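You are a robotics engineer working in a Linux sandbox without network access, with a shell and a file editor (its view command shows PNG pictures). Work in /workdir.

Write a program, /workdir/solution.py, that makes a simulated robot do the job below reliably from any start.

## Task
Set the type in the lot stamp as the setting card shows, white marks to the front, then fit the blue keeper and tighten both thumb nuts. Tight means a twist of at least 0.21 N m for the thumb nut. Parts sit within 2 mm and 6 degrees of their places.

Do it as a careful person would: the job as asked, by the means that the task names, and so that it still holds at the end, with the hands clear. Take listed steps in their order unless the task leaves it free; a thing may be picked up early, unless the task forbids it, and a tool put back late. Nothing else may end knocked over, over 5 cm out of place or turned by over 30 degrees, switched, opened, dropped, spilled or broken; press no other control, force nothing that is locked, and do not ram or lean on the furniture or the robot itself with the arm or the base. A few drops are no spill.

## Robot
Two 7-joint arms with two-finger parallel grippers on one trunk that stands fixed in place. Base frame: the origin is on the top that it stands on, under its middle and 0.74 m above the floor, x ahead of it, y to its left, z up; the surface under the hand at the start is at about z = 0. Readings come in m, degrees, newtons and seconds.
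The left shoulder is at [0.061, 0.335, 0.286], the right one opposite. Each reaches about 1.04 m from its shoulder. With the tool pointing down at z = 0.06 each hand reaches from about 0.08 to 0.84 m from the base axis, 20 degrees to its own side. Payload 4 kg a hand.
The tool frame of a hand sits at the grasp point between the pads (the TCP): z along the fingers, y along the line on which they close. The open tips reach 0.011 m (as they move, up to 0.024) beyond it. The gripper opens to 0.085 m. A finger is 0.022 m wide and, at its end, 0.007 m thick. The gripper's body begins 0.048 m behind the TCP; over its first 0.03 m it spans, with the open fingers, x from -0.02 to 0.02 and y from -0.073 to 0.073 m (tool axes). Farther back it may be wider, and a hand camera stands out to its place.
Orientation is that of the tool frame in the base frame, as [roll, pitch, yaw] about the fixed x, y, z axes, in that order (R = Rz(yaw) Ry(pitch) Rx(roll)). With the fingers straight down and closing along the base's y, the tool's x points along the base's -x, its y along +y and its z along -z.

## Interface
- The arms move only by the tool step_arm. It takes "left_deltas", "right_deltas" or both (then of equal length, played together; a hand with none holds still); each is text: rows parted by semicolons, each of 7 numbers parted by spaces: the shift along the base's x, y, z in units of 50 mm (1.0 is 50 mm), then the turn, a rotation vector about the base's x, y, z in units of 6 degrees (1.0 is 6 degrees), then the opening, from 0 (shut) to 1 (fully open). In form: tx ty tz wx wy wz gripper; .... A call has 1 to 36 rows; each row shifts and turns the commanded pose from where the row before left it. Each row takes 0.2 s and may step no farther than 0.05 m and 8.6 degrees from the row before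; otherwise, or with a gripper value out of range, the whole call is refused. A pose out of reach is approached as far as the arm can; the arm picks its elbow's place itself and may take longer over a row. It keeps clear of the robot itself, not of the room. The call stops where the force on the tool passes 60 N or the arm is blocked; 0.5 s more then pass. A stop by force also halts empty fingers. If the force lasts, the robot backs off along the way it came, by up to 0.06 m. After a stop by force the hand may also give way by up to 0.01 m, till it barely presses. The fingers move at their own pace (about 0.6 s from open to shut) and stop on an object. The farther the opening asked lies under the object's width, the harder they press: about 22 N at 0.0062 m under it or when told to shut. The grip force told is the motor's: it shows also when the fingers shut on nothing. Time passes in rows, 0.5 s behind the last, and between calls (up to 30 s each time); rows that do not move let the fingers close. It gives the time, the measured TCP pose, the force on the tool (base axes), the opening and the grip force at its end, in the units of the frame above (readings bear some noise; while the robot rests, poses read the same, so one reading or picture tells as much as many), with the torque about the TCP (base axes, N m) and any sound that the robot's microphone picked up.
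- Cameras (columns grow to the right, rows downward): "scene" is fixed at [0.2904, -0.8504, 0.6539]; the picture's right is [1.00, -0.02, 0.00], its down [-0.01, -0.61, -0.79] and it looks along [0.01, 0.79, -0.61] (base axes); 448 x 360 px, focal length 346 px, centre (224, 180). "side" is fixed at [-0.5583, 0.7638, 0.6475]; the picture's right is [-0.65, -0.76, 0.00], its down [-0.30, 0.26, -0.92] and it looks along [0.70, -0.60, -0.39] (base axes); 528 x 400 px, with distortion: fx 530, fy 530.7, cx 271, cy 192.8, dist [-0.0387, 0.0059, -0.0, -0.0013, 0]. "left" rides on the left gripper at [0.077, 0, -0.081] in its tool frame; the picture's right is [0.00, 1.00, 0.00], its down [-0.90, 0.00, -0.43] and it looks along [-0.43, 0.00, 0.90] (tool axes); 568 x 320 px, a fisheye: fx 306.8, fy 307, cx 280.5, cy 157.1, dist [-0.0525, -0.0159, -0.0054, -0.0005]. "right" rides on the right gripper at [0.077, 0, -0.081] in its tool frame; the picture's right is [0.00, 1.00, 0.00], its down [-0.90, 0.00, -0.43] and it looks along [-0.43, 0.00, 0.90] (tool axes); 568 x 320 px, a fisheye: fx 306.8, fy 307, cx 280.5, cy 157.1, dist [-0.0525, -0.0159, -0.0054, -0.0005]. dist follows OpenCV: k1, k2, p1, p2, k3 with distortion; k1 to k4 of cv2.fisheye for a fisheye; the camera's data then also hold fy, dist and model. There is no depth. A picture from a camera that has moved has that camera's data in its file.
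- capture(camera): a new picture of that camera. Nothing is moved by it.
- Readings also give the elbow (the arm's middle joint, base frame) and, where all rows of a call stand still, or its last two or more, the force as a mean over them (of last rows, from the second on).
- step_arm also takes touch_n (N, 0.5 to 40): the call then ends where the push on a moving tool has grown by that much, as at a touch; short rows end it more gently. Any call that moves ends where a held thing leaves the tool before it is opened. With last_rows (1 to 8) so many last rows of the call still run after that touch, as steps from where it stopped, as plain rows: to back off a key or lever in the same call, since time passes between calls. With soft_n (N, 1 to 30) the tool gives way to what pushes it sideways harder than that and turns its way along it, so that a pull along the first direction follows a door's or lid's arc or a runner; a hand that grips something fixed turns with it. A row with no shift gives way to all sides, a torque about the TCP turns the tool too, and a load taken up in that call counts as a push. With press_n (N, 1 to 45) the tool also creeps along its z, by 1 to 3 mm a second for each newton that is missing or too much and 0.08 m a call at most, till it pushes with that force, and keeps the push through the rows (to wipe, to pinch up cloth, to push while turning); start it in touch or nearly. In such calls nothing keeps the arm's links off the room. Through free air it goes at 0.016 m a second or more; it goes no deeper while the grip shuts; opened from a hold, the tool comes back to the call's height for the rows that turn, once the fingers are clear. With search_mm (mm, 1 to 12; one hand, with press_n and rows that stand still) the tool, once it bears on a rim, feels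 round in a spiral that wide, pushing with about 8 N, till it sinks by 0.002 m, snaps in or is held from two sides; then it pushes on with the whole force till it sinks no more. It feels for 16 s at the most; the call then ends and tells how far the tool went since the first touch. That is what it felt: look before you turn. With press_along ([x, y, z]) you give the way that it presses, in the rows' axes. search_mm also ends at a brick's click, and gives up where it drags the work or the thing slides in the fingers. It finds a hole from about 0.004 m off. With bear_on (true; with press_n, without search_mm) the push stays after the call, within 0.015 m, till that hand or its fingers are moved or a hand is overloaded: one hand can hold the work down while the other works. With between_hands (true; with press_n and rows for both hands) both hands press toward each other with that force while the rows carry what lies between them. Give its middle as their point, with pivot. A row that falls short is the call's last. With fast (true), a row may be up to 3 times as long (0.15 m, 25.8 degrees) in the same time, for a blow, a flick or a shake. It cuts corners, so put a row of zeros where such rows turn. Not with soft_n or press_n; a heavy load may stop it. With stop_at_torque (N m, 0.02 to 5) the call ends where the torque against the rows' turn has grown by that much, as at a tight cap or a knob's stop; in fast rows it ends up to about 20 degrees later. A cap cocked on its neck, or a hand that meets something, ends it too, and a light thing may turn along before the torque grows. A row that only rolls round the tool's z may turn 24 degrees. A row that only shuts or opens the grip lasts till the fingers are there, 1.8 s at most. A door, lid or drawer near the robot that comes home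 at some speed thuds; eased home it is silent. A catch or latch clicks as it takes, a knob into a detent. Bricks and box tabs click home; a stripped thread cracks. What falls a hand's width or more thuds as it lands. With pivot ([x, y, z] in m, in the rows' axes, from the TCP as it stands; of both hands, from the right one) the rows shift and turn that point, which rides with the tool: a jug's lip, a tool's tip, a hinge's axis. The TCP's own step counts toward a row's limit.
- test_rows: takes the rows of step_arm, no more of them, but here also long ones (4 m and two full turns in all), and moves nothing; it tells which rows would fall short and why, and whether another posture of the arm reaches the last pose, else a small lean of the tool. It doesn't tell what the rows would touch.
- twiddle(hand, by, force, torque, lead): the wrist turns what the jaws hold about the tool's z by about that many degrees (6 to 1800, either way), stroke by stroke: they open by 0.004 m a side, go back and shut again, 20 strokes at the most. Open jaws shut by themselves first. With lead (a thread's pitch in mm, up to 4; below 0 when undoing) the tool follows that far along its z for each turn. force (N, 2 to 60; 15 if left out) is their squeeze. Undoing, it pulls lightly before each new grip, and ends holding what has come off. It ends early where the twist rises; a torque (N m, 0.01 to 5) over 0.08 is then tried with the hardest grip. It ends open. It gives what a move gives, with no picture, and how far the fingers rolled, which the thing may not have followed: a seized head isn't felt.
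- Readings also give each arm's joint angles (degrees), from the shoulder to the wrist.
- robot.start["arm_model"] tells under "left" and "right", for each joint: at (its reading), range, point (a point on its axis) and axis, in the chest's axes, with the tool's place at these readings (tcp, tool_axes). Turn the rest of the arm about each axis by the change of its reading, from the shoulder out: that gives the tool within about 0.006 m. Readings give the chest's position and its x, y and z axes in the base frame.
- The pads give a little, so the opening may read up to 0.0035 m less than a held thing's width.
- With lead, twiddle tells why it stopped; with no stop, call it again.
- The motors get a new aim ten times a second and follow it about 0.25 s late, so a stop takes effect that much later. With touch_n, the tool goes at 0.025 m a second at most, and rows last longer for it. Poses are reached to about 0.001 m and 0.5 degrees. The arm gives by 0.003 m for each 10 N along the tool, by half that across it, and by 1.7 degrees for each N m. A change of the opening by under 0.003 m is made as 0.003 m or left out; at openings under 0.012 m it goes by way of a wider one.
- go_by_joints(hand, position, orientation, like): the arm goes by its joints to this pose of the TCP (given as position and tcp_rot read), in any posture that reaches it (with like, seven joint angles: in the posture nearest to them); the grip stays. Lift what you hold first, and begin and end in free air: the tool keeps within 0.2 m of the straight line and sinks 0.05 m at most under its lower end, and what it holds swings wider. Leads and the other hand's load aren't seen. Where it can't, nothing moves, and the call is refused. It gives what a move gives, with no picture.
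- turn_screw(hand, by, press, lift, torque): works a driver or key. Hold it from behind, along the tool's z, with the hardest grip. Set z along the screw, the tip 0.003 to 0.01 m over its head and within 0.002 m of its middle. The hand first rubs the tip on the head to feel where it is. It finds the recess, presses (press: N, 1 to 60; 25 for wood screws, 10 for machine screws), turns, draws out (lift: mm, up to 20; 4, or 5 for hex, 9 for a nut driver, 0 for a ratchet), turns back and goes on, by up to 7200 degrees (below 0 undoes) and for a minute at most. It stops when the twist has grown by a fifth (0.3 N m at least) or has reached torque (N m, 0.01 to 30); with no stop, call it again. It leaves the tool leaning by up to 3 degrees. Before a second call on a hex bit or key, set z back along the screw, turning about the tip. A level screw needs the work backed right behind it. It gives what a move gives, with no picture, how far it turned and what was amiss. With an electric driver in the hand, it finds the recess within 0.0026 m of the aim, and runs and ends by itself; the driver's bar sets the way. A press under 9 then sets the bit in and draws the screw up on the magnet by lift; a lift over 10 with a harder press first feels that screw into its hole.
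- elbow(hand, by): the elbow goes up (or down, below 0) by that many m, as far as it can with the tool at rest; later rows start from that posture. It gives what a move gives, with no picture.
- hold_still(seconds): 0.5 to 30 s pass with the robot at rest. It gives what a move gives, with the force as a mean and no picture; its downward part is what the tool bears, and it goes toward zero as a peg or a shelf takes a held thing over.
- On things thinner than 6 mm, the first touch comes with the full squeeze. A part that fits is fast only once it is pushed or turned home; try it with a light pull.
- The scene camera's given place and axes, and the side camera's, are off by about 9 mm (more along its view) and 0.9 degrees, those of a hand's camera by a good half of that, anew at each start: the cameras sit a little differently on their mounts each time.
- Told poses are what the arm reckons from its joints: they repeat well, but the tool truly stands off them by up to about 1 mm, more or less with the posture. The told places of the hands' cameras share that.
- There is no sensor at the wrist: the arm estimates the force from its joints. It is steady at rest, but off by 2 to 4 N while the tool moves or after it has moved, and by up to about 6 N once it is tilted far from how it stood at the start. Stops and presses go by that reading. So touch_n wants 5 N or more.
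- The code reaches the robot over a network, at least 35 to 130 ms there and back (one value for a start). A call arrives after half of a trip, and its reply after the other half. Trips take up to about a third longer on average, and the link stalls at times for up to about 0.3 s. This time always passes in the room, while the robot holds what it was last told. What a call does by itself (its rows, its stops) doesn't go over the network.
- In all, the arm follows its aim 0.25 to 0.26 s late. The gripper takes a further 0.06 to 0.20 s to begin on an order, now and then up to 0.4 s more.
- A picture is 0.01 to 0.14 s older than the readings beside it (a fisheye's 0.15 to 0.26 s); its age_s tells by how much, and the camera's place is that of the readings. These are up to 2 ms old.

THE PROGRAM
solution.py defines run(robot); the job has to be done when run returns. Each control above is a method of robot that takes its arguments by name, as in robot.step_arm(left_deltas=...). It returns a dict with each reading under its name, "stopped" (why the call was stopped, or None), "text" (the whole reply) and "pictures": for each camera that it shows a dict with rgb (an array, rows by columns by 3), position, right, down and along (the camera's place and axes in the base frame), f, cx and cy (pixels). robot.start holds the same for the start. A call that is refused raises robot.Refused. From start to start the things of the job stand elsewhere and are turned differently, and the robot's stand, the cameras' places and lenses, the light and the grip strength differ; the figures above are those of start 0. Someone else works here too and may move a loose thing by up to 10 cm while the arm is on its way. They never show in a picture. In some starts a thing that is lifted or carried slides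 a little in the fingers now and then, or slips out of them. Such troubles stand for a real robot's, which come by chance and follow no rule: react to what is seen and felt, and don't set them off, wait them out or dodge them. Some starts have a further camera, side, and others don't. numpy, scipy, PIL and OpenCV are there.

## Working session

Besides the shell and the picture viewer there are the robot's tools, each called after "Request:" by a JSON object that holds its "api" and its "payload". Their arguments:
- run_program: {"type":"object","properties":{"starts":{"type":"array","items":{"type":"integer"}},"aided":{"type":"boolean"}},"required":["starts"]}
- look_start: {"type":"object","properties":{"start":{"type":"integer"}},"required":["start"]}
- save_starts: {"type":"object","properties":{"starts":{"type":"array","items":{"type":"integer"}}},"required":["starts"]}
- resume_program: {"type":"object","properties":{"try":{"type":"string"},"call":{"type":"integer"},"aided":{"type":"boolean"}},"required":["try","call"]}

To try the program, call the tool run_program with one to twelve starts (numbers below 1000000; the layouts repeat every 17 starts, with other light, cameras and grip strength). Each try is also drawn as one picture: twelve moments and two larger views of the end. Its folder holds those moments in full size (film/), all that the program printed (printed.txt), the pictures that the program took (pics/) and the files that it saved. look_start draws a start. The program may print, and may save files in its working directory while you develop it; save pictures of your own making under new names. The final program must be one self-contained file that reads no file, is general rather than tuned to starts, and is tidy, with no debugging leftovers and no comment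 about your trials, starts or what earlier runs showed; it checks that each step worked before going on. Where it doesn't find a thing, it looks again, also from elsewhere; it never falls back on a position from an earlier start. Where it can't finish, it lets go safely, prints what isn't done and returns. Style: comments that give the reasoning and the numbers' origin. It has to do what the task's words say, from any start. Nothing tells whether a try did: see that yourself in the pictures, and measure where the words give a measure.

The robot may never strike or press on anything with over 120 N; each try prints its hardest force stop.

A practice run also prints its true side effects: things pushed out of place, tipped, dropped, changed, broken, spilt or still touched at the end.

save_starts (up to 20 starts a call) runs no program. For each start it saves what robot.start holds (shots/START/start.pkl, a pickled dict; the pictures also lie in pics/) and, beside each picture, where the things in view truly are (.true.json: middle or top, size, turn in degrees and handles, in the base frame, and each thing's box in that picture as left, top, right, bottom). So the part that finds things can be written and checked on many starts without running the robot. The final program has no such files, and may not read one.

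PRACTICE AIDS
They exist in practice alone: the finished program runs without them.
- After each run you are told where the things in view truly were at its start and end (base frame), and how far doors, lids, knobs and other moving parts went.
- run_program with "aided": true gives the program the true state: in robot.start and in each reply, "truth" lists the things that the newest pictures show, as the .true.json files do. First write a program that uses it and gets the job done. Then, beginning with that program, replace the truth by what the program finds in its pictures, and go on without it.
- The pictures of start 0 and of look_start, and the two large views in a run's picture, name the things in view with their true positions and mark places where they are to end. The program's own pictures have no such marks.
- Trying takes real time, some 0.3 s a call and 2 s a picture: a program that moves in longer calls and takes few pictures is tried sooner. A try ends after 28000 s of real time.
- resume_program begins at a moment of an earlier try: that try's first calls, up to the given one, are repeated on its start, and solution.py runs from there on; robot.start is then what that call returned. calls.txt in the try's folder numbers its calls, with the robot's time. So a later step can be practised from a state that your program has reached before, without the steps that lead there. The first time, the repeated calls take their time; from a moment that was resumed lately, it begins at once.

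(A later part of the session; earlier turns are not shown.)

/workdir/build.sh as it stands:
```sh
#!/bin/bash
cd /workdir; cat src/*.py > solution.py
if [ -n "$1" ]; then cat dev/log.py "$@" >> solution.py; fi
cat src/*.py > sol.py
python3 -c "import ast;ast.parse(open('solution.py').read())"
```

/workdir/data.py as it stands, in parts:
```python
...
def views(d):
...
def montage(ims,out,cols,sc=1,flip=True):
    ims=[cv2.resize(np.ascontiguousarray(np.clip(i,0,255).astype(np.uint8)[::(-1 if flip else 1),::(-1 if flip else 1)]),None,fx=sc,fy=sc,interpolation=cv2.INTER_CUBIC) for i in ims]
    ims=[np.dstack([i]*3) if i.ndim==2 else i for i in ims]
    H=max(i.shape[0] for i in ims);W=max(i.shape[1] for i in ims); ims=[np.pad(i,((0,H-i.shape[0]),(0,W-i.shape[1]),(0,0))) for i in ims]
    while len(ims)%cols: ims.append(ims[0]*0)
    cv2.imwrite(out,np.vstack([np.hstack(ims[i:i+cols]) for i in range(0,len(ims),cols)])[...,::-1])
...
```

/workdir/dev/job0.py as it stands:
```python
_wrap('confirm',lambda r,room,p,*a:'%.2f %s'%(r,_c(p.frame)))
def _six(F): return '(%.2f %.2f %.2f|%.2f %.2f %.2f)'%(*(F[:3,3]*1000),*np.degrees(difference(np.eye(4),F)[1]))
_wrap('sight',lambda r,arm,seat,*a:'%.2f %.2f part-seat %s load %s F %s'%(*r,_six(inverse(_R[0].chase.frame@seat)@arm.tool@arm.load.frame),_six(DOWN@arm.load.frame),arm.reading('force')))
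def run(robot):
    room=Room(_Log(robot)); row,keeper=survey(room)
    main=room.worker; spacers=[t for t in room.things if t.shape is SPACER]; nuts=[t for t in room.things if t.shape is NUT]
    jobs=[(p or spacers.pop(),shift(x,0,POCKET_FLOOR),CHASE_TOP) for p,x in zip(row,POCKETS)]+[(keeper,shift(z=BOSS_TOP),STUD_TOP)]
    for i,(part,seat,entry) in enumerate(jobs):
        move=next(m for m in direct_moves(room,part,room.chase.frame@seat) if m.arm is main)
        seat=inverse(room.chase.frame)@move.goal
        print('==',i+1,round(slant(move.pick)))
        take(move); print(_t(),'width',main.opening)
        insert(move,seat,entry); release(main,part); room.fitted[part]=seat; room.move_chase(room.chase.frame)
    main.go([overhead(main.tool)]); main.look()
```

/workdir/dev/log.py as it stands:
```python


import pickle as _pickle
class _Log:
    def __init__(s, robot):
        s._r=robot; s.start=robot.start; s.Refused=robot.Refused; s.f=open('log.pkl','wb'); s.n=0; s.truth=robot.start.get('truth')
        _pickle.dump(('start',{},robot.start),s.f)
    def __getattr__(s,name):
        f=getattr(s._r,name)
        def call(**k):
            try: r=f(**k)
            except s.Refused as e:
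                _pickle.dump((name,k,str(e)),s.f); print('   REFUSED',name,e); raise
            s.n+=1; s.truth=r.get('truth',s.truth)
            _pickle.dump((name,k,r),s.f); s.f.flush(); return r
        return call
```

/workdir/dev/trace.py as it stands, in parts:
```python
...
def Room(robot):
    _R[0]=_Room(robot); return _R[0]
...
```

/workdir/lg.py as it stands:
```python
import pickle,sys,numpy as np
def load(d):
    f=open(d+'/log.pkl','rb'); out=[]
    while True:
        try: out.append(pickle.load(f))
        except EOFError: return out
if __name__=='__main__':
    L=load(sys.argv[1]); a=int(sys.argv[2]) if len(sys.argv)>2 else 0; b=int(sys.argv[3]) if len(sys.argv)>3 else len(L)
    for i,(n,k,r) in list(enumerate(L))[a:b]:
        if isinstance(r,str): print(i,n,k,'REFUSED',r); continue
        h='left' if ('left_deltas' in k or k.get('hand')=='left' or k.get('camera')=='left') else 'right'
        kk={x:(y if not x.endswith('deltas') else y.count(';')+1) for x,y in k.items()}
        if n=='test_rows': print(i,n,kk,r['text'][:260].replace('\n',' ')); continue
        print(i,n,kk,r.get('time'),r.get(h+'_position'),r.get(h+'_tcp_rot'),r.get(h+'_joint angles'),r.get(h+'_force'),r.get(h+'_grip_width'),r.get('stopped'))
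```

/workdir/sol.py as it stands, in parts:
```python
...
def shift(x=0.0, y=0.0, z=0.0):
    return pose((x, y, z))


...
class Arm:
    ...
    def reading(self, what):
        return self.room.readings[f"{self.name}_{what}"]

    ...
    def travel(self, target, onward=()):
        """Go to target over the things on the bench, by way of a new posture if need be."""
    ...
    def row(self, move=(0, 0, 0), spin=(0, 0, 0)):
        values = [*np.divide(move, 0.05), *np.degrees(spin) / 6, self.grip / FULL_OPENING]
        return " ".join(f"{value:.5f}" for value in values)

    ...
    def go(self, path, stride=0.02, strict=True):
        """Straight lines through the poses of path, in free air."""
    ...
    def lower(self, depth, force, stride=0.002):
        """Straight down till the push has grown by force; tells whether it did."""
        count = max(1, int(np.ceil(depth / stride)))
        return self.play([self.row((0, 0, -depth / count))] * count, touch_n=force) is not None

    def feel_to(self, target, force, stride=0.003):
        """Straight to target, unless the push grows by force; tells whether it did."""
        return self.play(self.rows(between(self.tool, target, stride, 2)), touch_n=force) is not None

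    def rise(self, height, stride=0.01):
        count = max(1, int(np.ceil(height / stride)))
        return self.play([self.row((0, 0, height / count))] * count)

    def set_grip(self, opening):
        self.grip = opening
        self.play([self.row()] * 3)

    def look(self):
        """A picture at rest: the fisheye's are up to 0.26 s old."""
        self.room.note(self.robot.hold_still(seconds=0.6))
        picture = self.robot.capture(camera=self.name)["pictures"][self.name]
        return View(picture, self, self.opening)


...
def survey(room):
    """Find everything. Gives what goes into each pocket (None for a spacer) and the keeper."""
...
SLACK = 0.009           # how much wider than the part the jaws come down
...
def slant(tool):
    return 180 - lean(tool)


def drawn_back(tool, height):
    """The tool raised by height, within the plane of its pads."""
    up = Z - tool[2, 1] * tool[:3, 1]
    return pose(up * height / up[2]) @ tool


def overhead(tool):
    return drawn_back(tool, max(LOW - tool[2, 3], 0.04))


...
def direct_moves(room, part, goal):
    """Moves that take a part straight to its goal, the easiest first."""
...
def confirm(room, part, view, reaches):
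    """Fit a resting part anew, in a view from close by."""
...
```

```bash
cd /workdir && python3 - <<'E'
import lg,numpy as np,data
from sol import *
L=lg.load('runs/012_start3')
for i,(n,k,r) in list(enumerate(L))[115:150]:
    if n in('capture','test_rows'): print(i,n); continue
    print(i,n,{x:(y if not x.endswith('deltas') else y.count(';')+1) for x,y in k.items()},r['time'],r['right_position'],r['right_tcp_rot'],r['right_force'],r['right_grip_width'],r['right_gripper_force'],r['stopped'])
room,V=data.views('runs/012_start3')
W=[v for v in V if v.call>112]
data.montage([v.rgb for v in W[:6]],'m.png',2,1.4)
E
```

```text
115 step_arm {'right_deltas': 36} 171.6 [0.3251, 0.2721, 0.127] [-179.9, 6.7, -51.9] [1.4, 0.3, -2.7] 0.0289 0.0 None
116 step_arm {'right_deltas': 6} 173.4 [0.2952, 0.3479, 0.1247] [-179.7, 7.8, -90.6] [1.1, -1.5, -2.8] 0.0289 0.0 None
117 hold_still {'seconds': 0.6} 174.5 [0.2949, 0.3479, 0.1247] [-179.8, 7.9, -90.5] [0.7, -2.2, -2.2] 0.0289 0.1 None
118 capture
119 step_arm {'right_deltas': 3} 175.9 [0.2931, 0.3493, 0.0767] [-180.0, 8.1, -90.0] [1.8, 0.5, -3.9] 0.0289 0.0 None
120 step_arm {'right_deltas': 10, 'touch_n': 6.0} 178.4 [0.2944, 0.3479, 0.0482] [180.0, 8.1, -90.5] [1.4, 0.2, -1.3] 0.0289 0.0 None
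121 step_arm {'right_deltas': 4} 179.8 [0.2946, 0.3486, 0.0482] [180.0, 8.1, -90.0] [1.1, -0.5, -3.0] 0.0289 0.0 None
122 step_arm {'right_deltas': 4} 181.1 [0.2945, 0.3486, 0.0482] [180.0, 8.1, -90.0] [1.1, -0.7, -3.0] 0.0289 0.0 None
123 step_arm {'right_deltas': 4} 182.5 [0.2944, 0.3483, 0.048] [-179.9, 7.6, -90.5] [3.5, -0.2, -1.0] 0.0289 0.0 None
124 step_arm {'right_deltas': 4} 183.8 [0.294, 0.3483, 0.0477] [180.0, 8.1, -90.5] [2.3, 0.9, -1.7] 0.0289 0.0 None
125 hold_still {'seconds': 0.6} 185.0 [0.2941, 0.3482, 0.0477] [180.0, 8.1, -90.5] [2.3, 1.1, -1.6] 0.0289 0.1 None
126 capture
127 step_arm {'right_deltas': 3} 186.6 [0.2942, 0.3482, 0.0477] [180.0, 8.1, -90.0] [2.4, -1.0, -1.3] 0.02 38.3 None
128 step_arm {'right_deltas': 4} 188.7 [0.2938, 0.3485, 0.0637] [180.0, 8.1, -90.0] [-0.9, -1.8, 0.2] 0.0148 38.6 None
129 step_arm {'right_deltas': 5} 190.4 [0.2941, 0.3485, 0.1235] [179.9, 7.9, -90.5] [0.1, -0.4, -2.8] 0.0148 39.0 None
130 test_rows
131 step_arm {'right_deltas': 17} 194.5 [0.3742, 0.058, 0.1254] [180.0, 8.1, -90.1] [0.2, -0.3, -5.1] 0.0148 38.5 None
132 hold_still {'seconds': 0.6} 195.6 [0.3742, 0.0582, 0.125] [180.0, 8.0, -90.1] [0.5, -0.7, -4.8] 0.0148 38.7 None
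133 capture
134 step_arm {'right_deltas': 6} 197.4 [0.3753, 0.0579, 0.0759] [180.0, 8.1, -89.7] [0.4, 0.4, -0.8] 0.0148 38.9 None
135 hold_still {'seconds': 0.6} 198.6 [0.3751, 0.058, 0.0759] [-180.0, 8.0, -89.6] [0.1, -0.1, 1.1] 0.0148 39.0 None
136 capture
137 step_arm {'right_deltas': 4} 200.0 [0.3752, 0.0581, 0.0759] [179.9, 8.4, -90.1] [-0.4, -3.6, 3.2] 0.0148 38.3 None
138 step_arm {'right_deltas': 4} 201.4 [0.3753, 0.0582, 0.0759] [179.9, 8.2, -90.1] [-1.4, -5.6, 5.4] 0.0148 38.9 None
139 step_arm {'right_deltas': 4} 202.8 [0.3752, 0.0583, 0.0759] [-180.0, 8.2, -90.1] [-0.5, -7.2, 7.5] 0.0148 39.1 None
140 step_arm {'right_deltas': 4} 204.1 [0.3754, 0.0585, 0.0755] [180.0, 8.1, -90.2] [-1.1, -9.2, 9.7] 0.0148 38.9 None
141 step_arm {'right_deltas': 4} 205.5 [0.3753, 0.0585, 0.0754] [-179.6, 8.4, -89.9] [-0.7, -9.3, 11.5] 0.0148 38.6 None
142 step_arm {'right_deltas': 4} 206.8 [0.3756, 0.0586, 0.0754] [179.9, 8.5, -90.1] [-0.7, -10.4, 14.8] 0.0148 38.8 None
143 step_arm {'right_deltas': 4} 208.2 [0.3757, 0.0592, 0.0755] [179.9, 8.5, -90.1] [-0.8, -11.0, 14.6] 0.0148 38.9 None
144 step_arm {'right_deltas': 4} 209.5 [0.3756, 0.0598, 0.0757] [-179.9, 8.3, -89.9] [-0.1, -10.4, 15.7] 0.0148 39.0 None
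145 step_arm {'right_deltas': 4} 210.9 [0.3756, 0.0601, 0.0756] [-179.9, 8.4, -89.9] [-0.5, -10.8, 17.5] 0.0148 39.1 None
146 step_arm {'right_deltas': 5, 'touch_n': 6.0} 212.6 [0.3755, 0.06, 0.0755] [-179.8, 8.9, -89.9] [0.6, -1.9, -0.9] 0.0148 38.7 stopped in row 5 (right hand): the force on the tool changed by as much as was asked; the commanded pose now lies on the row's line, as far along as the tool got
147 hold_still {'seconds': 0.6} 213.7 [0.3755, 0.06, 0.0755] [-179.8, 8.9, -89.9] [0.3, -2.0, -1.3] 0.0148 38.9 None
148 capture
149 step_arm {'right_deltas': 1} 214.6 [0.3756, 0.0603, 0.0753] [-179.9, 8.4, -89.9] [2.3, -1.4, -0.6] 0.0148 38.8 None
```

View /workdir/m.png

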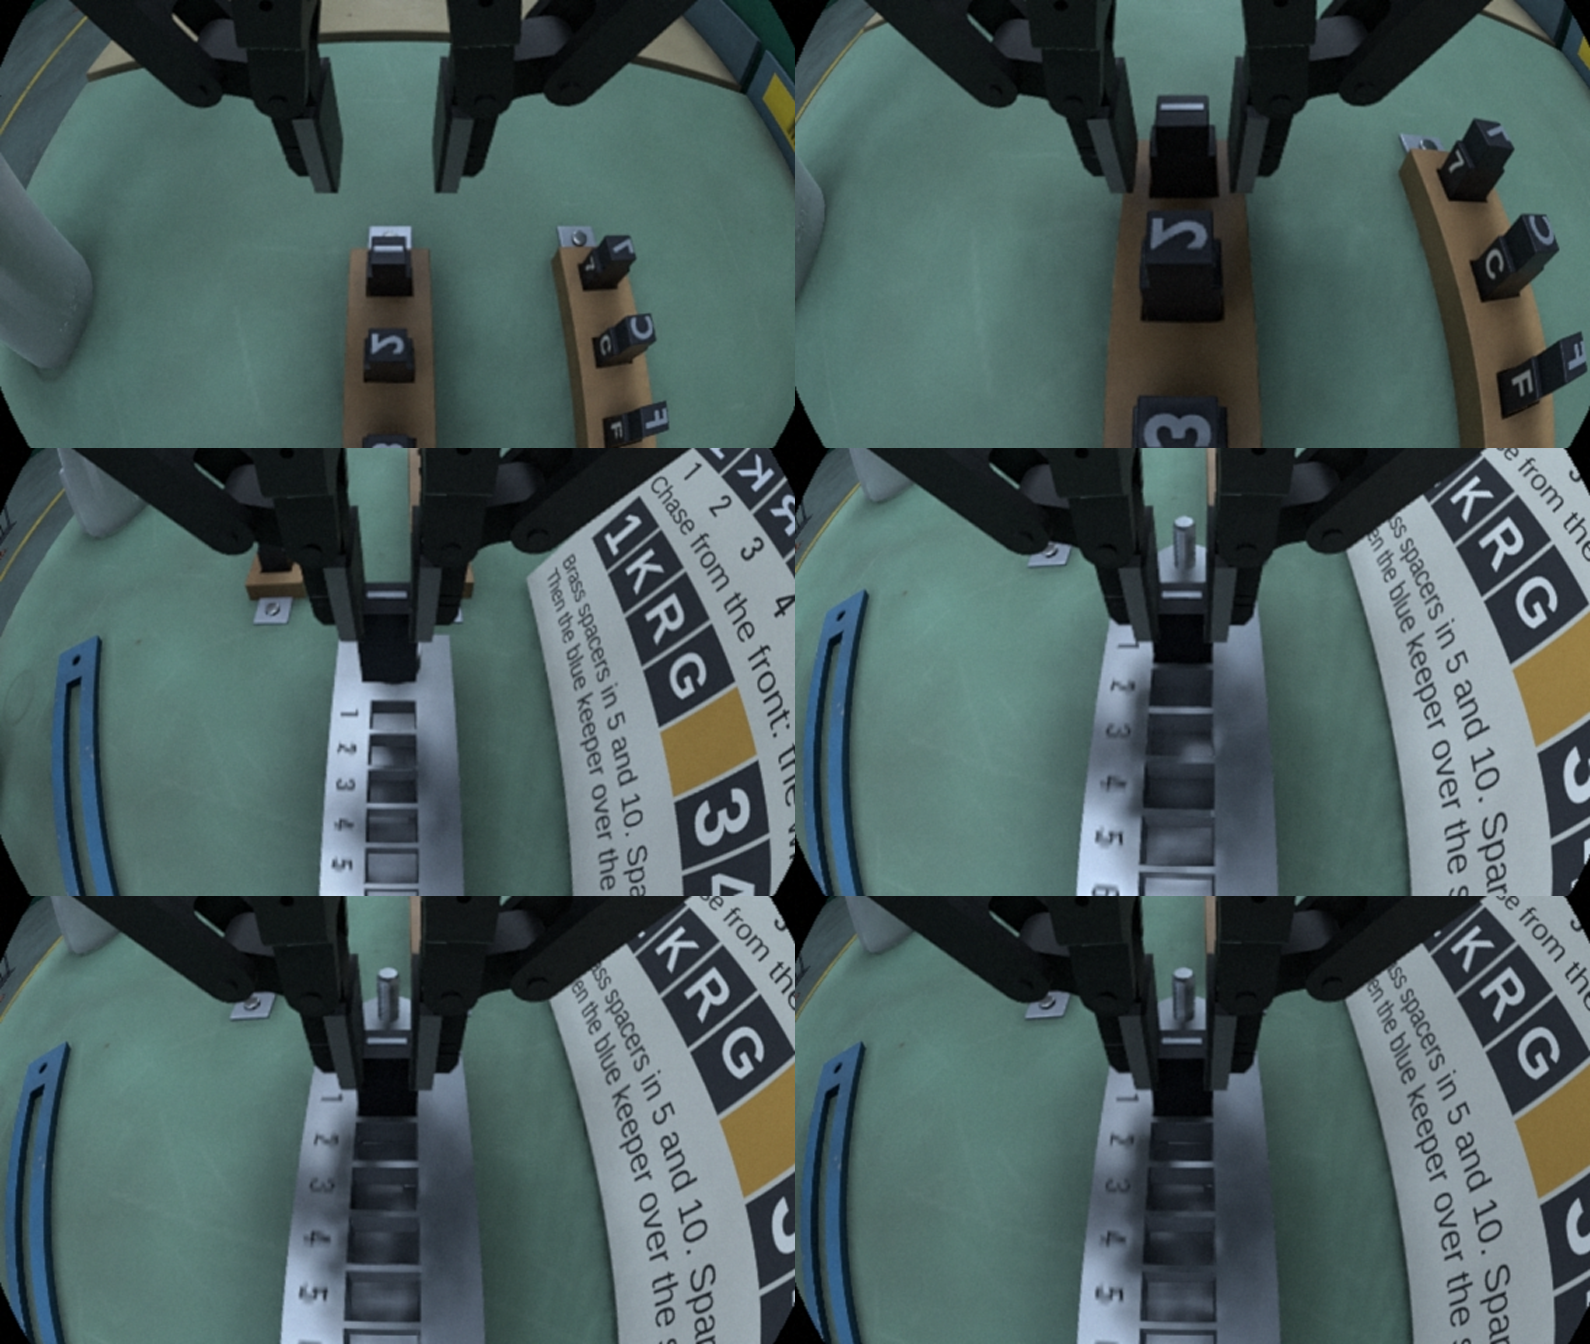

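```bash
cd /workdir && python3 - <<'E'
import lg,numpy as np,data
L=lg.load('runs/012_start3')
print(L[127][2]['text'][-900:]); print(L[128][2]['text'][-900:]); print(L[128][2].keys())
E
cat > dev/lift0.py <<'E'
def run(robot):
    room=Room(_Log(robot)); row,keeper=survey(room)
    arm=room.worker
    for part in row[:3]:
        move=next(m for m in direct_moves(room,part,room.chase.frame@shift(0,0,.02)) if m.arm is arm)
        hold,width=move.grasp
        arm.grip=width+SLACK
        arm.travel(overhead(move.pick),[move.pick]); confirm(room,part,arm.look(),(6,4,2.5,1.5)); pick=part.frame@hold
        arm.go([drawn_back(pick,.03)]); arm.feel_to(pick,6); arm.set_grip(0); arm.look()
        print('closed',arm.opening,arm.reading('force'),arm.reading('gripper_force'),round(slant(pick)))
        for k in range(8):
            arm.rise(.002); arm.look(); print(k,arm.reading('position'),arm.opening,arm.reading('force'),arm.reading('gripper_force'))
        arm.lower(.016,6); arm.set_grip(.03); arm.rise(.07)
E
./build.sh dev/trace.py dev/lift0.py
```

```text
time: 186.6
left_position: [0.1635, 0.7164, 0.3596]
left_tcp_rot: [179.9, 0.2, -85.7]
left_force: [-0.5, -1.1, -0.8]
left_mean force: [-0.45, -0.98, -0.87]
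left_moment: [0.35, -0.1, 0.1]
left_grip_width: 0.0852
left_gripper_force: 0.1
left_joint angles: [-64.9, 11.7, 12.9, 83.8, -2.4, 84.6, 163.5]
left_elbow: [0.092, 0.4111, 0.6979]
right_position: [0.2942, 0.3482, 0.0477]
right_tcp_rot: [180.0, 8.1, -90.0]
right_force: [2.4, -1.0, -1.3]
right_mean force: [2.24, -0.6, -1.48]
right_moment: [0.08, 0.22, 0.22]
right_grip_width: 0.02
right_gripper_force: 38.3
right_joint angles: [82.8, 68.5, 41.7, 46.3, -44.9, 69.2, -141.5]
right_elbow: [0.116, 0.0589, 0.436]
right joints allow a turn about the tool's z of: [30.0, -350.0]
chest position: [0.0001, 0.0, 0.2856]
chest axes: [[1.0, 0.0, 0.0], [0.0, 1.0, 0.0], [0.0, 0.0, 1.0]]
time: 188.7
left_position: [0.1635, 0.7164, 0.3596]
left_tcp_rot: [179.9, 0.2, -85.7]
left_force: [-0.4, -1.1, -0.9]
left_moment: [0.31, -0.09, 0.13]
left_grip_width: 0.0852
left_gripper_force: 0.1
left_joint angles: [-64.9, 11.7, 12.9, 83.8, -2.4, 84.6, 163.5]
left_elbow: [0.092, 0.4111, 0.6979]
right_position: [0.2938, 0.3485, 0.0637]
right_tcp_rot: [180.0, 8.1, -90.0]
right_force: [-0.9, -1.8, 0.2]
right_moment: [0.21, -0.22, -0.04]
right_grip_width: 0.0148
right_gripper_force: 38.6
right_joint angles: [82.7, 67.4, 41.8, 45.5, -44.3, 70.8, -142.1]
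right_elbow: [0.1172, 0.056, 0.4439]
right joints allow a turn about the tool's z of: [30.0, -340.0]
chest position: [0.0001, 0.0, 0.2856]
chest axes: [[1.0, 0.0, 0.0], [0.0, 1.0, 0.0], [0.0, 0.0, 1.0]]
dict_keys(['stopped', 'text', 'time', 'left_position', 'left_tcp_rot', 'left_force', 'left_moment', 'left_grip_width', 'left_gripper_force', 'left_joint angles', 'left_elbow', 'right_position', 'right_tcp_rot', 'right_force', 'right_moment', 'right_grip_width', 'right_gripper_force', 'right_joint angles', 'right_elbow', "right joints allow a turn about the tool's z of", 'chest position', 'chest axes', 'pictures'])
```

Request:
{"api": "run_program", "payload": {"starts": [3,2]}}

```text
start 3: the program ran to its end; ended at 243 s after 216 calls; force stops 0; side effects: none; picture: runs/013_start3/film.png
truly, at the start (base frame, m): letter p type middle [0.405, -0.288, 0.027], turned -90.0 degrees; figure seven type middle [0.405, 0.354, 0.027], turned -90.0 degrees; brass spacer middle [0.286, -0.148, 0.017], turned -107.0 degrees; figure two type middle [0.295, 0.312, 0.027], turned -90.0 degrees; figure five type middle [0.295, 0.186, 0.027], turned -90.0 degrees; figure four type middle [0.295, 0.228, 0.027], turned -90.0 degrees; figure three type middle [0.295, 0.27, 0.027], turned -90.0 degrees; brass spacer middle [0.226, -0.161, 0.017], turned 90.0 degrees; letter g type middle [0.405, 0.228, 0.027], turned -90.0 degrees; letter r type middle [0.405, -0.33, 0.027], turned -90.0 degrees; letter k type middle [0.405, -0.246, 0.027], turned -90.0 degrees; figure one type middle [0.295, 0.354, 0.027], turned -90.0 degrees; keeper plate middle [0.184, 0.002, 0.004], turned -67.0 degrees; thumb nut middle [0.351, -0.272, 0.008], turned -85.0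 degrees; thumb nut middle [0.337, -0.379, 0.008], turned -39.0 degrees; setting card middle [0.556, -0.028, 0.133], turned -91.0 degrees
truly, at the end (base frame, m): letter p type middle [0.405, -0.288, 0.027], turned -90.0 degrees; figure seven type middle [0.405, 0.354, 0.027], turned -90.0 degrees; brass spacer middle [0.286, -0.148, 0.017], turned -107.0 degrees; figure two type middle [0.295, 0.312, 0.027], turned -90.0 degrees; figure five type middle [0.295, 0.186, 0.027], turned -90.0 degrees; figure four type middle [0.295, 0.228, 0.027], turned -90.0 degrees; figure three type middle [0.295, 0.27, 0.027], turned -90.0 degrees; brass spacer middle [0.226, -0.161, 0.017], turned 90.0 degrees; letter g type middle [0.405, 0.228, 0.027], turned -90.0 degrees; letter r type middle [0.406, -0.33, 0.027], turned -88.0 degrees; letter k type middle [0.404, -0.246, 0.027], turned -90.0 degrees; figure one type middle [0.295, 0.355, 0.027], turned -90.0 degrees; keeper plate middle [0.184, 0.002, 0.004], turned -67.0 degrees; thumb nut middle [0.351, -0.272, 0.008], turned -85.0 degrees; thumb nut middle [0.337, -0.379, 0.008], turned -39.0 degrees; type chase middle [0.375, -0.03, 0.033], turned -90.0 degrees
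   4.1 #5 find_chase (array([ 0.376, -0.036]), -90)
   9.4 #11 look_down [0.   0.12 0.  ]
  13.2 #15 look_down [-0.25 -0.08  0.  ]
  16.4 #19 look_down [ 0.  -0.2  0. ]
  20.3 #23 look_down [ 0.3  -0.08  0.  ]
  41.6 #36 calibrate right n=7 sup 0.93 [-3.7  3.8 -5.1]
  56.0 #46 find_keeper (-32.1 -190.6 -0.1|-157.1 0.0)
  79.8 #72 scores [0.87 0.91 0.81 0.89 0.92 0.87 0.9  0.88 0.93 0.91] margins [0.03 0.18 0.09 0.17 0.22 0.16 0.26 0.22 0.17 0.08]
  94.8 #80 recognise NUT n=2 0.84 (349.1 -37.8 -0.1|87.1 0.0)
 105.8 #88 recognise NUT n=2 0.82 (242.4 -24.0 -0.1|82.0 0.0)
 122.9 #97 recognise SPACER n=2 0.86 (130.6 -148.5 -0.1|-178.9 0.0)
 139.7 #106 recognise SPACER n=2 0.82 (117.5 -88.3 -0.1|168.1 0.0)
 139.7 #106 survey 1KRG_3452_7P
closed 0.02 [2.3, -0.5, -0.9] 38.6 8
0 [0.2943, 0.348, 0.05] 0.02 [2.2, -1.6, -4.6] 38.8
1 [0.2944, 0.3479, 0.0515] 0.02 [2.4, -0.2, -4.1] 38.4
2 [0.2942, 0.348, 0.0543] 0.02 [0.5, 1.0, -3.8] 38.7
3 [0.2942, 0.348, 0.0558] 0.02 [0.6, 0.8, -5.2] 38.9
4 [0.2943, 0.3482, 0.0586] 0.0152 [-0.4, -0.7, 0.7] 39.2
5 [0.2944, 0.3478, 0.0606] 0.0152 [-0.2, -1.9, -3.5] 39.0
6 [0.2946, 0.3476, 0.0617] 0.0152 [-0.8, -1.0, -3.7] 38.9
7 [0.2944, 0.3479, 0.0633] 0.0152 [0.5, -0.9, -1.8] 38.8
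closed 0.02 [0.0, -0.2, -1.8] 38.6 0
0 [0.4045, -0.2498, 0.0491] 0.02 [0.6, -0.6, -2.7] 38.4
1 [0.4046, -0.2496, 0.0507] 0.02 [1.8, -0.3, -2.5] 38.8
2 [0.4046, -0.2498, 0.0528] 0.02 [1.0, 0.0, -4.4] 38.6
3 [0.4044, -0.2497, 0.0545] 0.02 [-0.6, -1.0, -3.0] 39.0
4 [0.4044, -0.2499, 0.0574] 0.02 [-2.4, -0.5, -3.0] 38.8
5 [0.4043, -0.2498, 0.059] 0.02 [-1.1, -0.1, -3.1] 38.3
6 [0.4044, -0.2499, 0.0609] 0.02 [0.4, 1.7, -2.4] 38.8
7 [0.4044, -0.2498, 0.0634] 0.02 [-0.5, 0.4, -2.7] 39.0
closed 0.02 [-0.6, 0.0, -1.5] 39.3 0
0 [0.4065, -0.3334, 0.0495] 0.02 [1.0, 0.3, -2.5] 39.1
1 [0.4066, -0.3332, 0.0513] 0.02 [-0.2, 0.6, -2.6] 38.9
2 [0.4064, -0.333, 0.0529] 0.02 [0.9, 0.1, -4.6] 39.2
3 [0.4066, -0.3331, 0.0556] 0.02 [1.6, 1.2, -3.0] 38.5
4 [0.4065, -0.3333, 0.0574] 0.02 [-0.1, 2.0, -3.7] 38.7
5 [0.4065, -0.3332, 0.0591] 0.02 [0.9, 0.8, -2.8] 38.5
6 [0.4064, -0.3332, 0.0608] 0.02 [1.3, -0.6, -2.2] 38.3
7 [0.4065, -0.3331, 0.0631] 0.02 [1.7, -0.6, -3.0] 39.4

start 2: the program ran to its end; ended at 260 s after 215 calls; force stops 0; side effects: none; picture: runs/013_start2/film.png
truly, at the start (base frame, m): letter p type middle [0.405, -0.288, 0.027], turned -90.0 degrees; figure seven type middle [0.405, 0.354, 0.027], turned -90.0 degrees; brass spacer middle [0.341, -0.463, 0.017], turned 83.0 degrees; figure two type middle [0.295, 0.312, 0.027], turned -90.0 degrees; figure five type middle [0.295, 0.186, 0.027], turned -90.0 degrees; figure four type middle [0.295, 0.228, 0.027], turned -90.0 degrees; figure three type middle [0.295, 0.27, 0.027], turned -90.0 degrees; brass spacer middle [0.484, -0.338, 0.017], turned 83.0 degrees; letter g type middle [0.405, 0.228, 0.027], turned -90.0 degrees; letter r type middle [0.405, -0.33, 0.027], turned -90.0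 degrees; letter k type middle [0.405, -0.246, 0.027], turned -90.0 degrees; figure one type middle [0.295, 0.354, 0.027], turned -90.0 degrees; keeper plate middle [0.166, 0.009, 0.004], turned 84.0 degrees; thumb nut middle [0.278, -0.147, 0.008], turned -53.0 degrees; thumb nut middle [0.329, -0.236, 0.008], turned -44.0 degrees; setting card middle [0.563, 0.087, 0.133], turned -95.0 degrees
truly, at the end (base frame, m): letter p type middle [0.405, -0.288, 0.027], turned -90.0 degrees; figure seven type middle [0.405, 0.354, 0.027], turned -90.0 degrees; brass spacer middle [0.341, -0.463, 0.017], turned 83.0 degrees; figure two type middle [0.295, 0.312, 0.027], turned -90.0 degrees; figure five type middle [0.295, 0.186, 0.027], turned -90.0 degrees; figure four type middle [0.295, 0.228, 0.027], turned -90.0 degrees; figure three type middle [0.295, 0.27, 0.027], turned -90.0 degrees; brass spacer middle [0.484, -0.338, 0.017], turned 83.0 degrees; letter g type middle [0.405, 0.228, 0.027], turned -90.0 degrees; letter r type middle [0.406, -0.33, 0.027], turned -89.0 degrees; letter k type middle [0.405, -0.246, 0.027], turned -87.0 degrees; figure one type middle [0.295, 0.355, 0.027], turned -90.0 degrees; keeper plate middle [0.166, 0.009, 0.004], turned 84.0 degrees; thumb nut middle [0.278, -0.147, 0.008], turned -53.0 degrees; thumb nut middle [0.329, -0.236, 0.008], turned -44.0 degrees; type chase middle [0.375, -0.03, 0.033], turned -90.0 degrees
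   3.9 #5 find_chase (array([ 0.376, -0.024]), -90)
  10.6 #11 look_down [0.   0.12 0.  ]
  14.1 #15 look_down [-0.25 -0.08  0.  ]
  17.4 #19 look_down [ 0.  -0.2  0. ]
  21.1 #23 look_down [ 0.3  -0.08  0.  ]
  42.9 #36 calibrate right n=7 sup 0.92 [-0.8  3.9  0.6]
  54.3 #41 find_keeper (-39.0 -209.0 -0.0|173.7 0.0)
  79.0 #67 scores [0.84 0.89 0.8  0.9  0.9  0.87 0.88 0.88 0.92 0.9 ] margins [0.05 0.17 0.08 0.21 0.23 0.18 0.22 0.24 0.18 0.06]
 104.0 #78 recognise NUT n=2 0.75 (206.4 -45.3 -0.0|87.5 0.0)
 121.0 #87 recognise SPACER n=2 0.83 (432.7 -33.9 -0.0|176.4 0.0)
 138.7 #96 recognise NUT n=2 0.81 (117.4 -96.6 -0.0|87.2 0.0)
 155.7 #105 recognise SPACER n=2 0.90 (308.0 109.3 -0.0|174.5 0.0)
 155.7 #105 survey 1KRG_3452_7P
closed 0.0201 [-0.5, 2.5, -0.2] 43.7 8
0 [0.296, 0.3489, 0.0492] 0.0201 [-1.4, 1.6, -1.5] 44.1
1 [0.2962, 0.3489, 0.0508] 0.0201 [-0.5, 3.2, -0.9] 43.7
2 [0.2961, 0.3492, 0.0528] 0.0201 [0.9, 2.3, -1.4] 44.3
3 [0.2962, 0.349, 0.0555] 0.0201 [-0.7, 1.7, -0.8] 43.6
4 [0.2962, 0.3489, 0.0571] 0.0201 [0.6, 1.1, -1.5] 44.0
5 [0.2962, 0.3491, 0.0591] 0.0201 [-0.6, 0.9, -2.5] 43.9
6 [0.2961, 0.3492, 0.0615] 0.0201 [-0.3, 1.5, -0.8] 44.0
7 [0.2962, 0.349, 0.0634] 0.0201 [0.1, 2.5, -1.5] 43.8
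closed 0.0201 [1.8, 3.8, -0.2] 43.7 0
0 [0.4058, -0.25, 0.0483] 0.0201 [0.4, 2.8, -2.8] 43.7
1 [0.4056, -0.25, 0.0502] 0.0201 [-0.6, 3.8, -4.7] 43.3
2 [0.4057, -0.25, 0.052] 0.0201 [-0.9, 3.1, -4.4] 43.4
3 [0.4055, -0.2501, 0.0541] 0.0201 [-0.5, 3.5, -3.5] 43.4
4 [0.4056, -0.2502, 0.0561] 0.0201 [0.9, 3.8, -2.3] 43.9
5 [0.4053, -0.2502, 0.0579] 0.0201 [1.0, 3.2, -1.4] 43.8
6 [0.406, -0.2502, 0.06] 0.0201 [0.3, 2.4, -0.7] 44.2
7 [0.4058, -0.2502, 0.0619] 0.0201 [1.4, 2.3, 0.3] 43.5
closed 0.0201 [-1.3, 1.9, 0.5] 43.4 0
0 [0.4066, -0.3323, 0.0481] 0.0201 [-0.1, 2.6, -1.2] 43.8
1 [0.4065, -0.3324, 0.0501] 0.0201 [1.1, 3.3, -1.3] 43.7
2 [0.4065, -0.3325, 0.0522] 0.0201 [1.7, 4.0, -0.7] 43.5
3 [0.4062, -0.3326, 0.0543] 0.0201 [1.2, 4.3, -1.0] 43.6
4 [0.4062, -0.3326, 0.0561] 0.0201 [0.7, 3.5, -1.5] 44.6
5 [0.4066, -0.3325, 0.0587] 0.0201 [0.3, 2.9, -1.6] 43.9
6 [0.4067, -0.3324, 0.0602] 0.0201 [1.3, 2.3, -2.7] 43.5
7 [0.4064, -0.3325, 0.0623] 0.0201 [0.3, 1.3, -2.8] 44.0
```

```bash
cd /workdir && python3 - <<'E'
import lg,numpy as np,data
from sol import *
room,V=data.views('runs/013_start3')
W=[v for v in V if v.call>108]
print(len(W))
data.montage([v.rgb[130:300,200:370] for v in W[1:10]]+[v.rgb[130:300,200:370] for v in W[11:20:4]],'m.png',6,1.8)
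L=lg.load('runs/013_start3')
for i,(n,k,r) in list(enumerate(L))[112:140]:
    if n=='step_arm': print(i,r['time'],r['right_position'],r['right_grip_width'],[l for l in r['text'].split('\n') if not l.startswith(('left','right','chest','time'))])
E
```

```text
30
113 148.9 [0.2944, 0.3479, 0.0778] 0.0289 []
114 151.4 [0.2943, 0.3478, 0.0482] 0.0289 []
115 152.8 [0.2944, 0.3478, 0.0482] 0.02 []
118 154.8 [0.2942, 0.3479, 0.0497] 0.02 []
121 156.8 [0.2944, 0.348, 0.0518] 0.02 []
124 158.7 [0.2943, 0.3482, 0.0536] 0.02 []
127 160.7 [0.2942, 0.348, 0.0561] 0.02 []
130 162.7 [0.2943, 0.3481, 0.058] 0.02 []
133 165.4 [0.2944, 0.3479, 0.0609] 0.0152 []
136 168.1 [0.2946, 0.3476, 0.0621] 0.0152 []
139 170.1 [0.2944, 0.348, 0.0638] 0.0152 []
```

View /workdir/m.png

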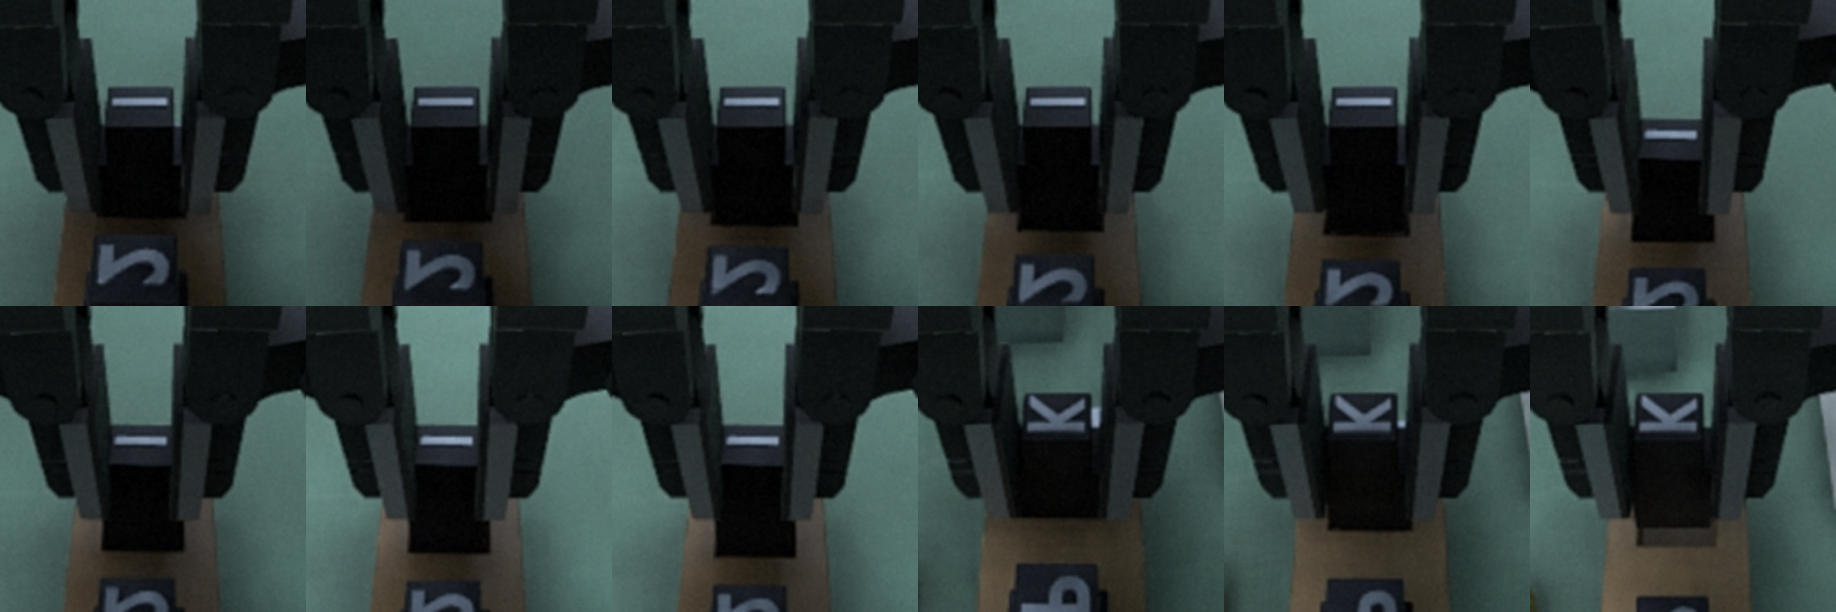

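```bash
cd /workdir; ./build.sh dev/trace.py dev/job0.py
```

```text
(no output)
```

Request:
{"api": "run_program", "payload": {"starts": [2]}}

```text
start 2: the program crashed; ended at 601 s after 447 calls; force stops 0; side effects: ls spacer0 is still touched; picture: runs/014_start2/film.png
truly, at the start (base frame, m): letter p type middle [0.405, -0.288, 0.027], turned -90.0 degrees; figure seven type middle [0.405, 0.354, 0.027], turned -90.0 degrees; brass spacer middle [0.341, -0.463, 0.017], turned 83.0 degrees; figure two type middle [0.295, 0.312, 0.027], turned -90.0 degrees; figure five type middle [0.295, 0.186, 0.027], turned -90.0 degrees; figure four type middle [0.295, 0.228, 0.027], turned -90.0 degrees; figure three type middle [0.295, 0.27, 0.027], turned -90.0 degrees; brass spacer middle [0.484, -0.338, 0.017], turned 83.0 degrees; letter g type middle [0.405, 0.228, 0.027], turned -90.0 degrees; letter r type middle [0.405, -0.33, 0.027], turned -90.0 degrees; letter k type middle [0.405, -0.246, 0.027], turned -90.0 degrees; figure one type middle [0.295, 0.354, 0.027], turned -90.0 degrees; keeper plate middle [0.166, 0.009, 0.004], turned 84.0 degrees; thumb nut middle [0.278, -0.147, 0.008], turned -53.0 degrees; thumb nut middle [0.329, -0.236, 0.008], turned -44.0 degrees; setting card middle [0.563, 0.087, 0.133], turned -95.0 degrees
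truly, at the end (base frame, m): letter p type middle [0.405, -0.288, 0.027], turned -90.0 degrees; figure seven type middle [0.405, 0.354, 0.027], turned -90.0 degrees; brass spacer middle [0.375, -0.089, 0.044], turned -90.0 degrees; figure two type middle [0.375, -0.072, 0.039], turned -90.0 degrees; figure five type middle [0.375, -0.055, 0.039], turned -90.0 degrees; figure four type middle [0.375, -0.038, 0.039], turned -89.0 degrees; figure three type middle [0.375, -0.021, 0.039], turned -90.0 degrees; brass spacer middle [0.375, -0.004, 0.037], turned -90.0 degrees; letter g type middle [0.375, 0.012, 0.039], turned -90.0 degrees; letter r type middle [0.375, 0.03, 0.039], turned -90.0 degrees; letter k type middle [0.375, 0.046, 0.039], turned -90.0 degrees; figure one type middle [0.375, 0.064, 0.039], turned -90.0 degrees; keeper plate middle [0.166, 0.009, 0.004], turned 84.0 degrees; thumb nut middle [0.278, -0.147, 0.008], turned -53.0 degrees; thumb nut middle [0.329, -0.236, 0.008], turned -44.0 degrees; type chase middle [0.375, -0.03, 0.033], turned -90.0 degrees
15|0.06 0.66 -0.12) load (-2.87 0.15 -39.30|-0.02 0.28 -0.08) F [-0.3, 1.8, -1.8]
 461.9 #342 sight 0.89 0.85 part-seat (-0.25 0.51 -0.35|0.13 0.47 0.42) load (-2.93 0.27 -39.29|-0.02 0.38 -0.13) F [1.5, 3.8, 0.6]
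== 8 0
 468.0 #348 confirm 0.75 (-215.9 -80.4 6.2|2.0 0.4)
 479.8 #357 confirm 0.86 (-215.8 -80.9 6.1|0.4 0.4)
 484.4 #360 width 0.0201
 489.1 #364 sight 0.98 0.77 part-seat (-1.91 0.12 66.01|-0.04 -0.46 -0.15) load (-4.07 0.14 -38.59|-0.01 -0.36 -0.05) F [1.0, 3.0, -0.8]
 492.1 #367 sight 0.91 0.63 part-seat (0.39 0.54 14.79|-0.22 -0.01 -0.18) load (-4.15 0.22 -38.59|-0.02 -0.28 -0.09) F [-0.9, 3.4, -1.9]
 509.3 #380 sight 0.82 0.88 part-seat (-0.13 0.55 -0.34|0.16 -0.08 -0.22) load (-4.28 0.25 -38.57|-0.02 -0.13 -0.05) F [-0.2, 2.7, 0.7]
== 9 0
 516.2 #386 confirm 0.71 (-341.9 -80.5 5.3|1.4 0.6)
 522.7 #391 confirm 0.87 (-342.3 -80.9 5.1|0.3 0.6)
 527.1 #394 width 0.0201
 532.9 #398 sight 0.98 0.89 part-seat (-0.22 0.03 65.56|0.08 0.14 0.29) load (-3.26 0.20 -39.10|-0.00 0.28 0.02) F [0.6, 2.6, -1.2]
 536.0 #401 sight 0.92 0.76 part-seat (0.72 0.00 14.47|0.11 -0.46 -0.08) load (-2.65 0.38 -39.12|-0.01 -0.22 0.02) F [-0.3, 0.1, -1.4]
 553.3 #414 sight 0.89 0.94 part-seat (0.19 0.25 -0.00|0.05 0.03 -0.04) load (-2.99 0.31 -39.11|-0.00 -0.10 0.02) F [1.3, 2.4, 1.1]
== 10 0
 564.2 #420 confirm 0.93 (434.7 -33.7 3.4|173.5 2.4)
 570.6 #425 confirm 0.95 (434.7 -33.9 3.4|172.2 2.4)
 575.0 #428 width 0.0201
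 582.9 #432 sight 0.95 0.88 part-seat (-0.42 -0.78 67.93|-0.10 -0.19 -0.55) load (-3.10 0.18 -38.89|-0.01 0.03 -0.07) F [-0.8, 3.3, -1.0]
 585.9 #435 sight 0.61 0.77 part-seat (1.55 1.17 16.18|-0.18 -0.19 -0.14) load (-2.98 0.09 -38.88|-0.01 -0.06 -0.03) F [-0.4, 1.3, -0.7]
 601.0 #447 sight TROUBLE the chase is not in its place
Traceback (most recent call last):
  File "solution.py", line 1672, in run
    insert(move,seat,entry); release(main,part); room.fitted[part]=seat; room.move_chase(room.chase.frame)
    ~~~~~~^^^^^^^^^^^^^^^^^
  File "solution.py", line 1593, in insert
    sight(arm, seat)
    ~~~~~^^^^^^^^^^^
  File "solution.py", line 1632, in g
    try: r=f(*a,**k)
           ~^^^^^^^^
  File "solution.py", line 1567, in sight
    raise Trouble("the chase is not in its place")
<run_path>.Trouble: the chase is not in its place
```

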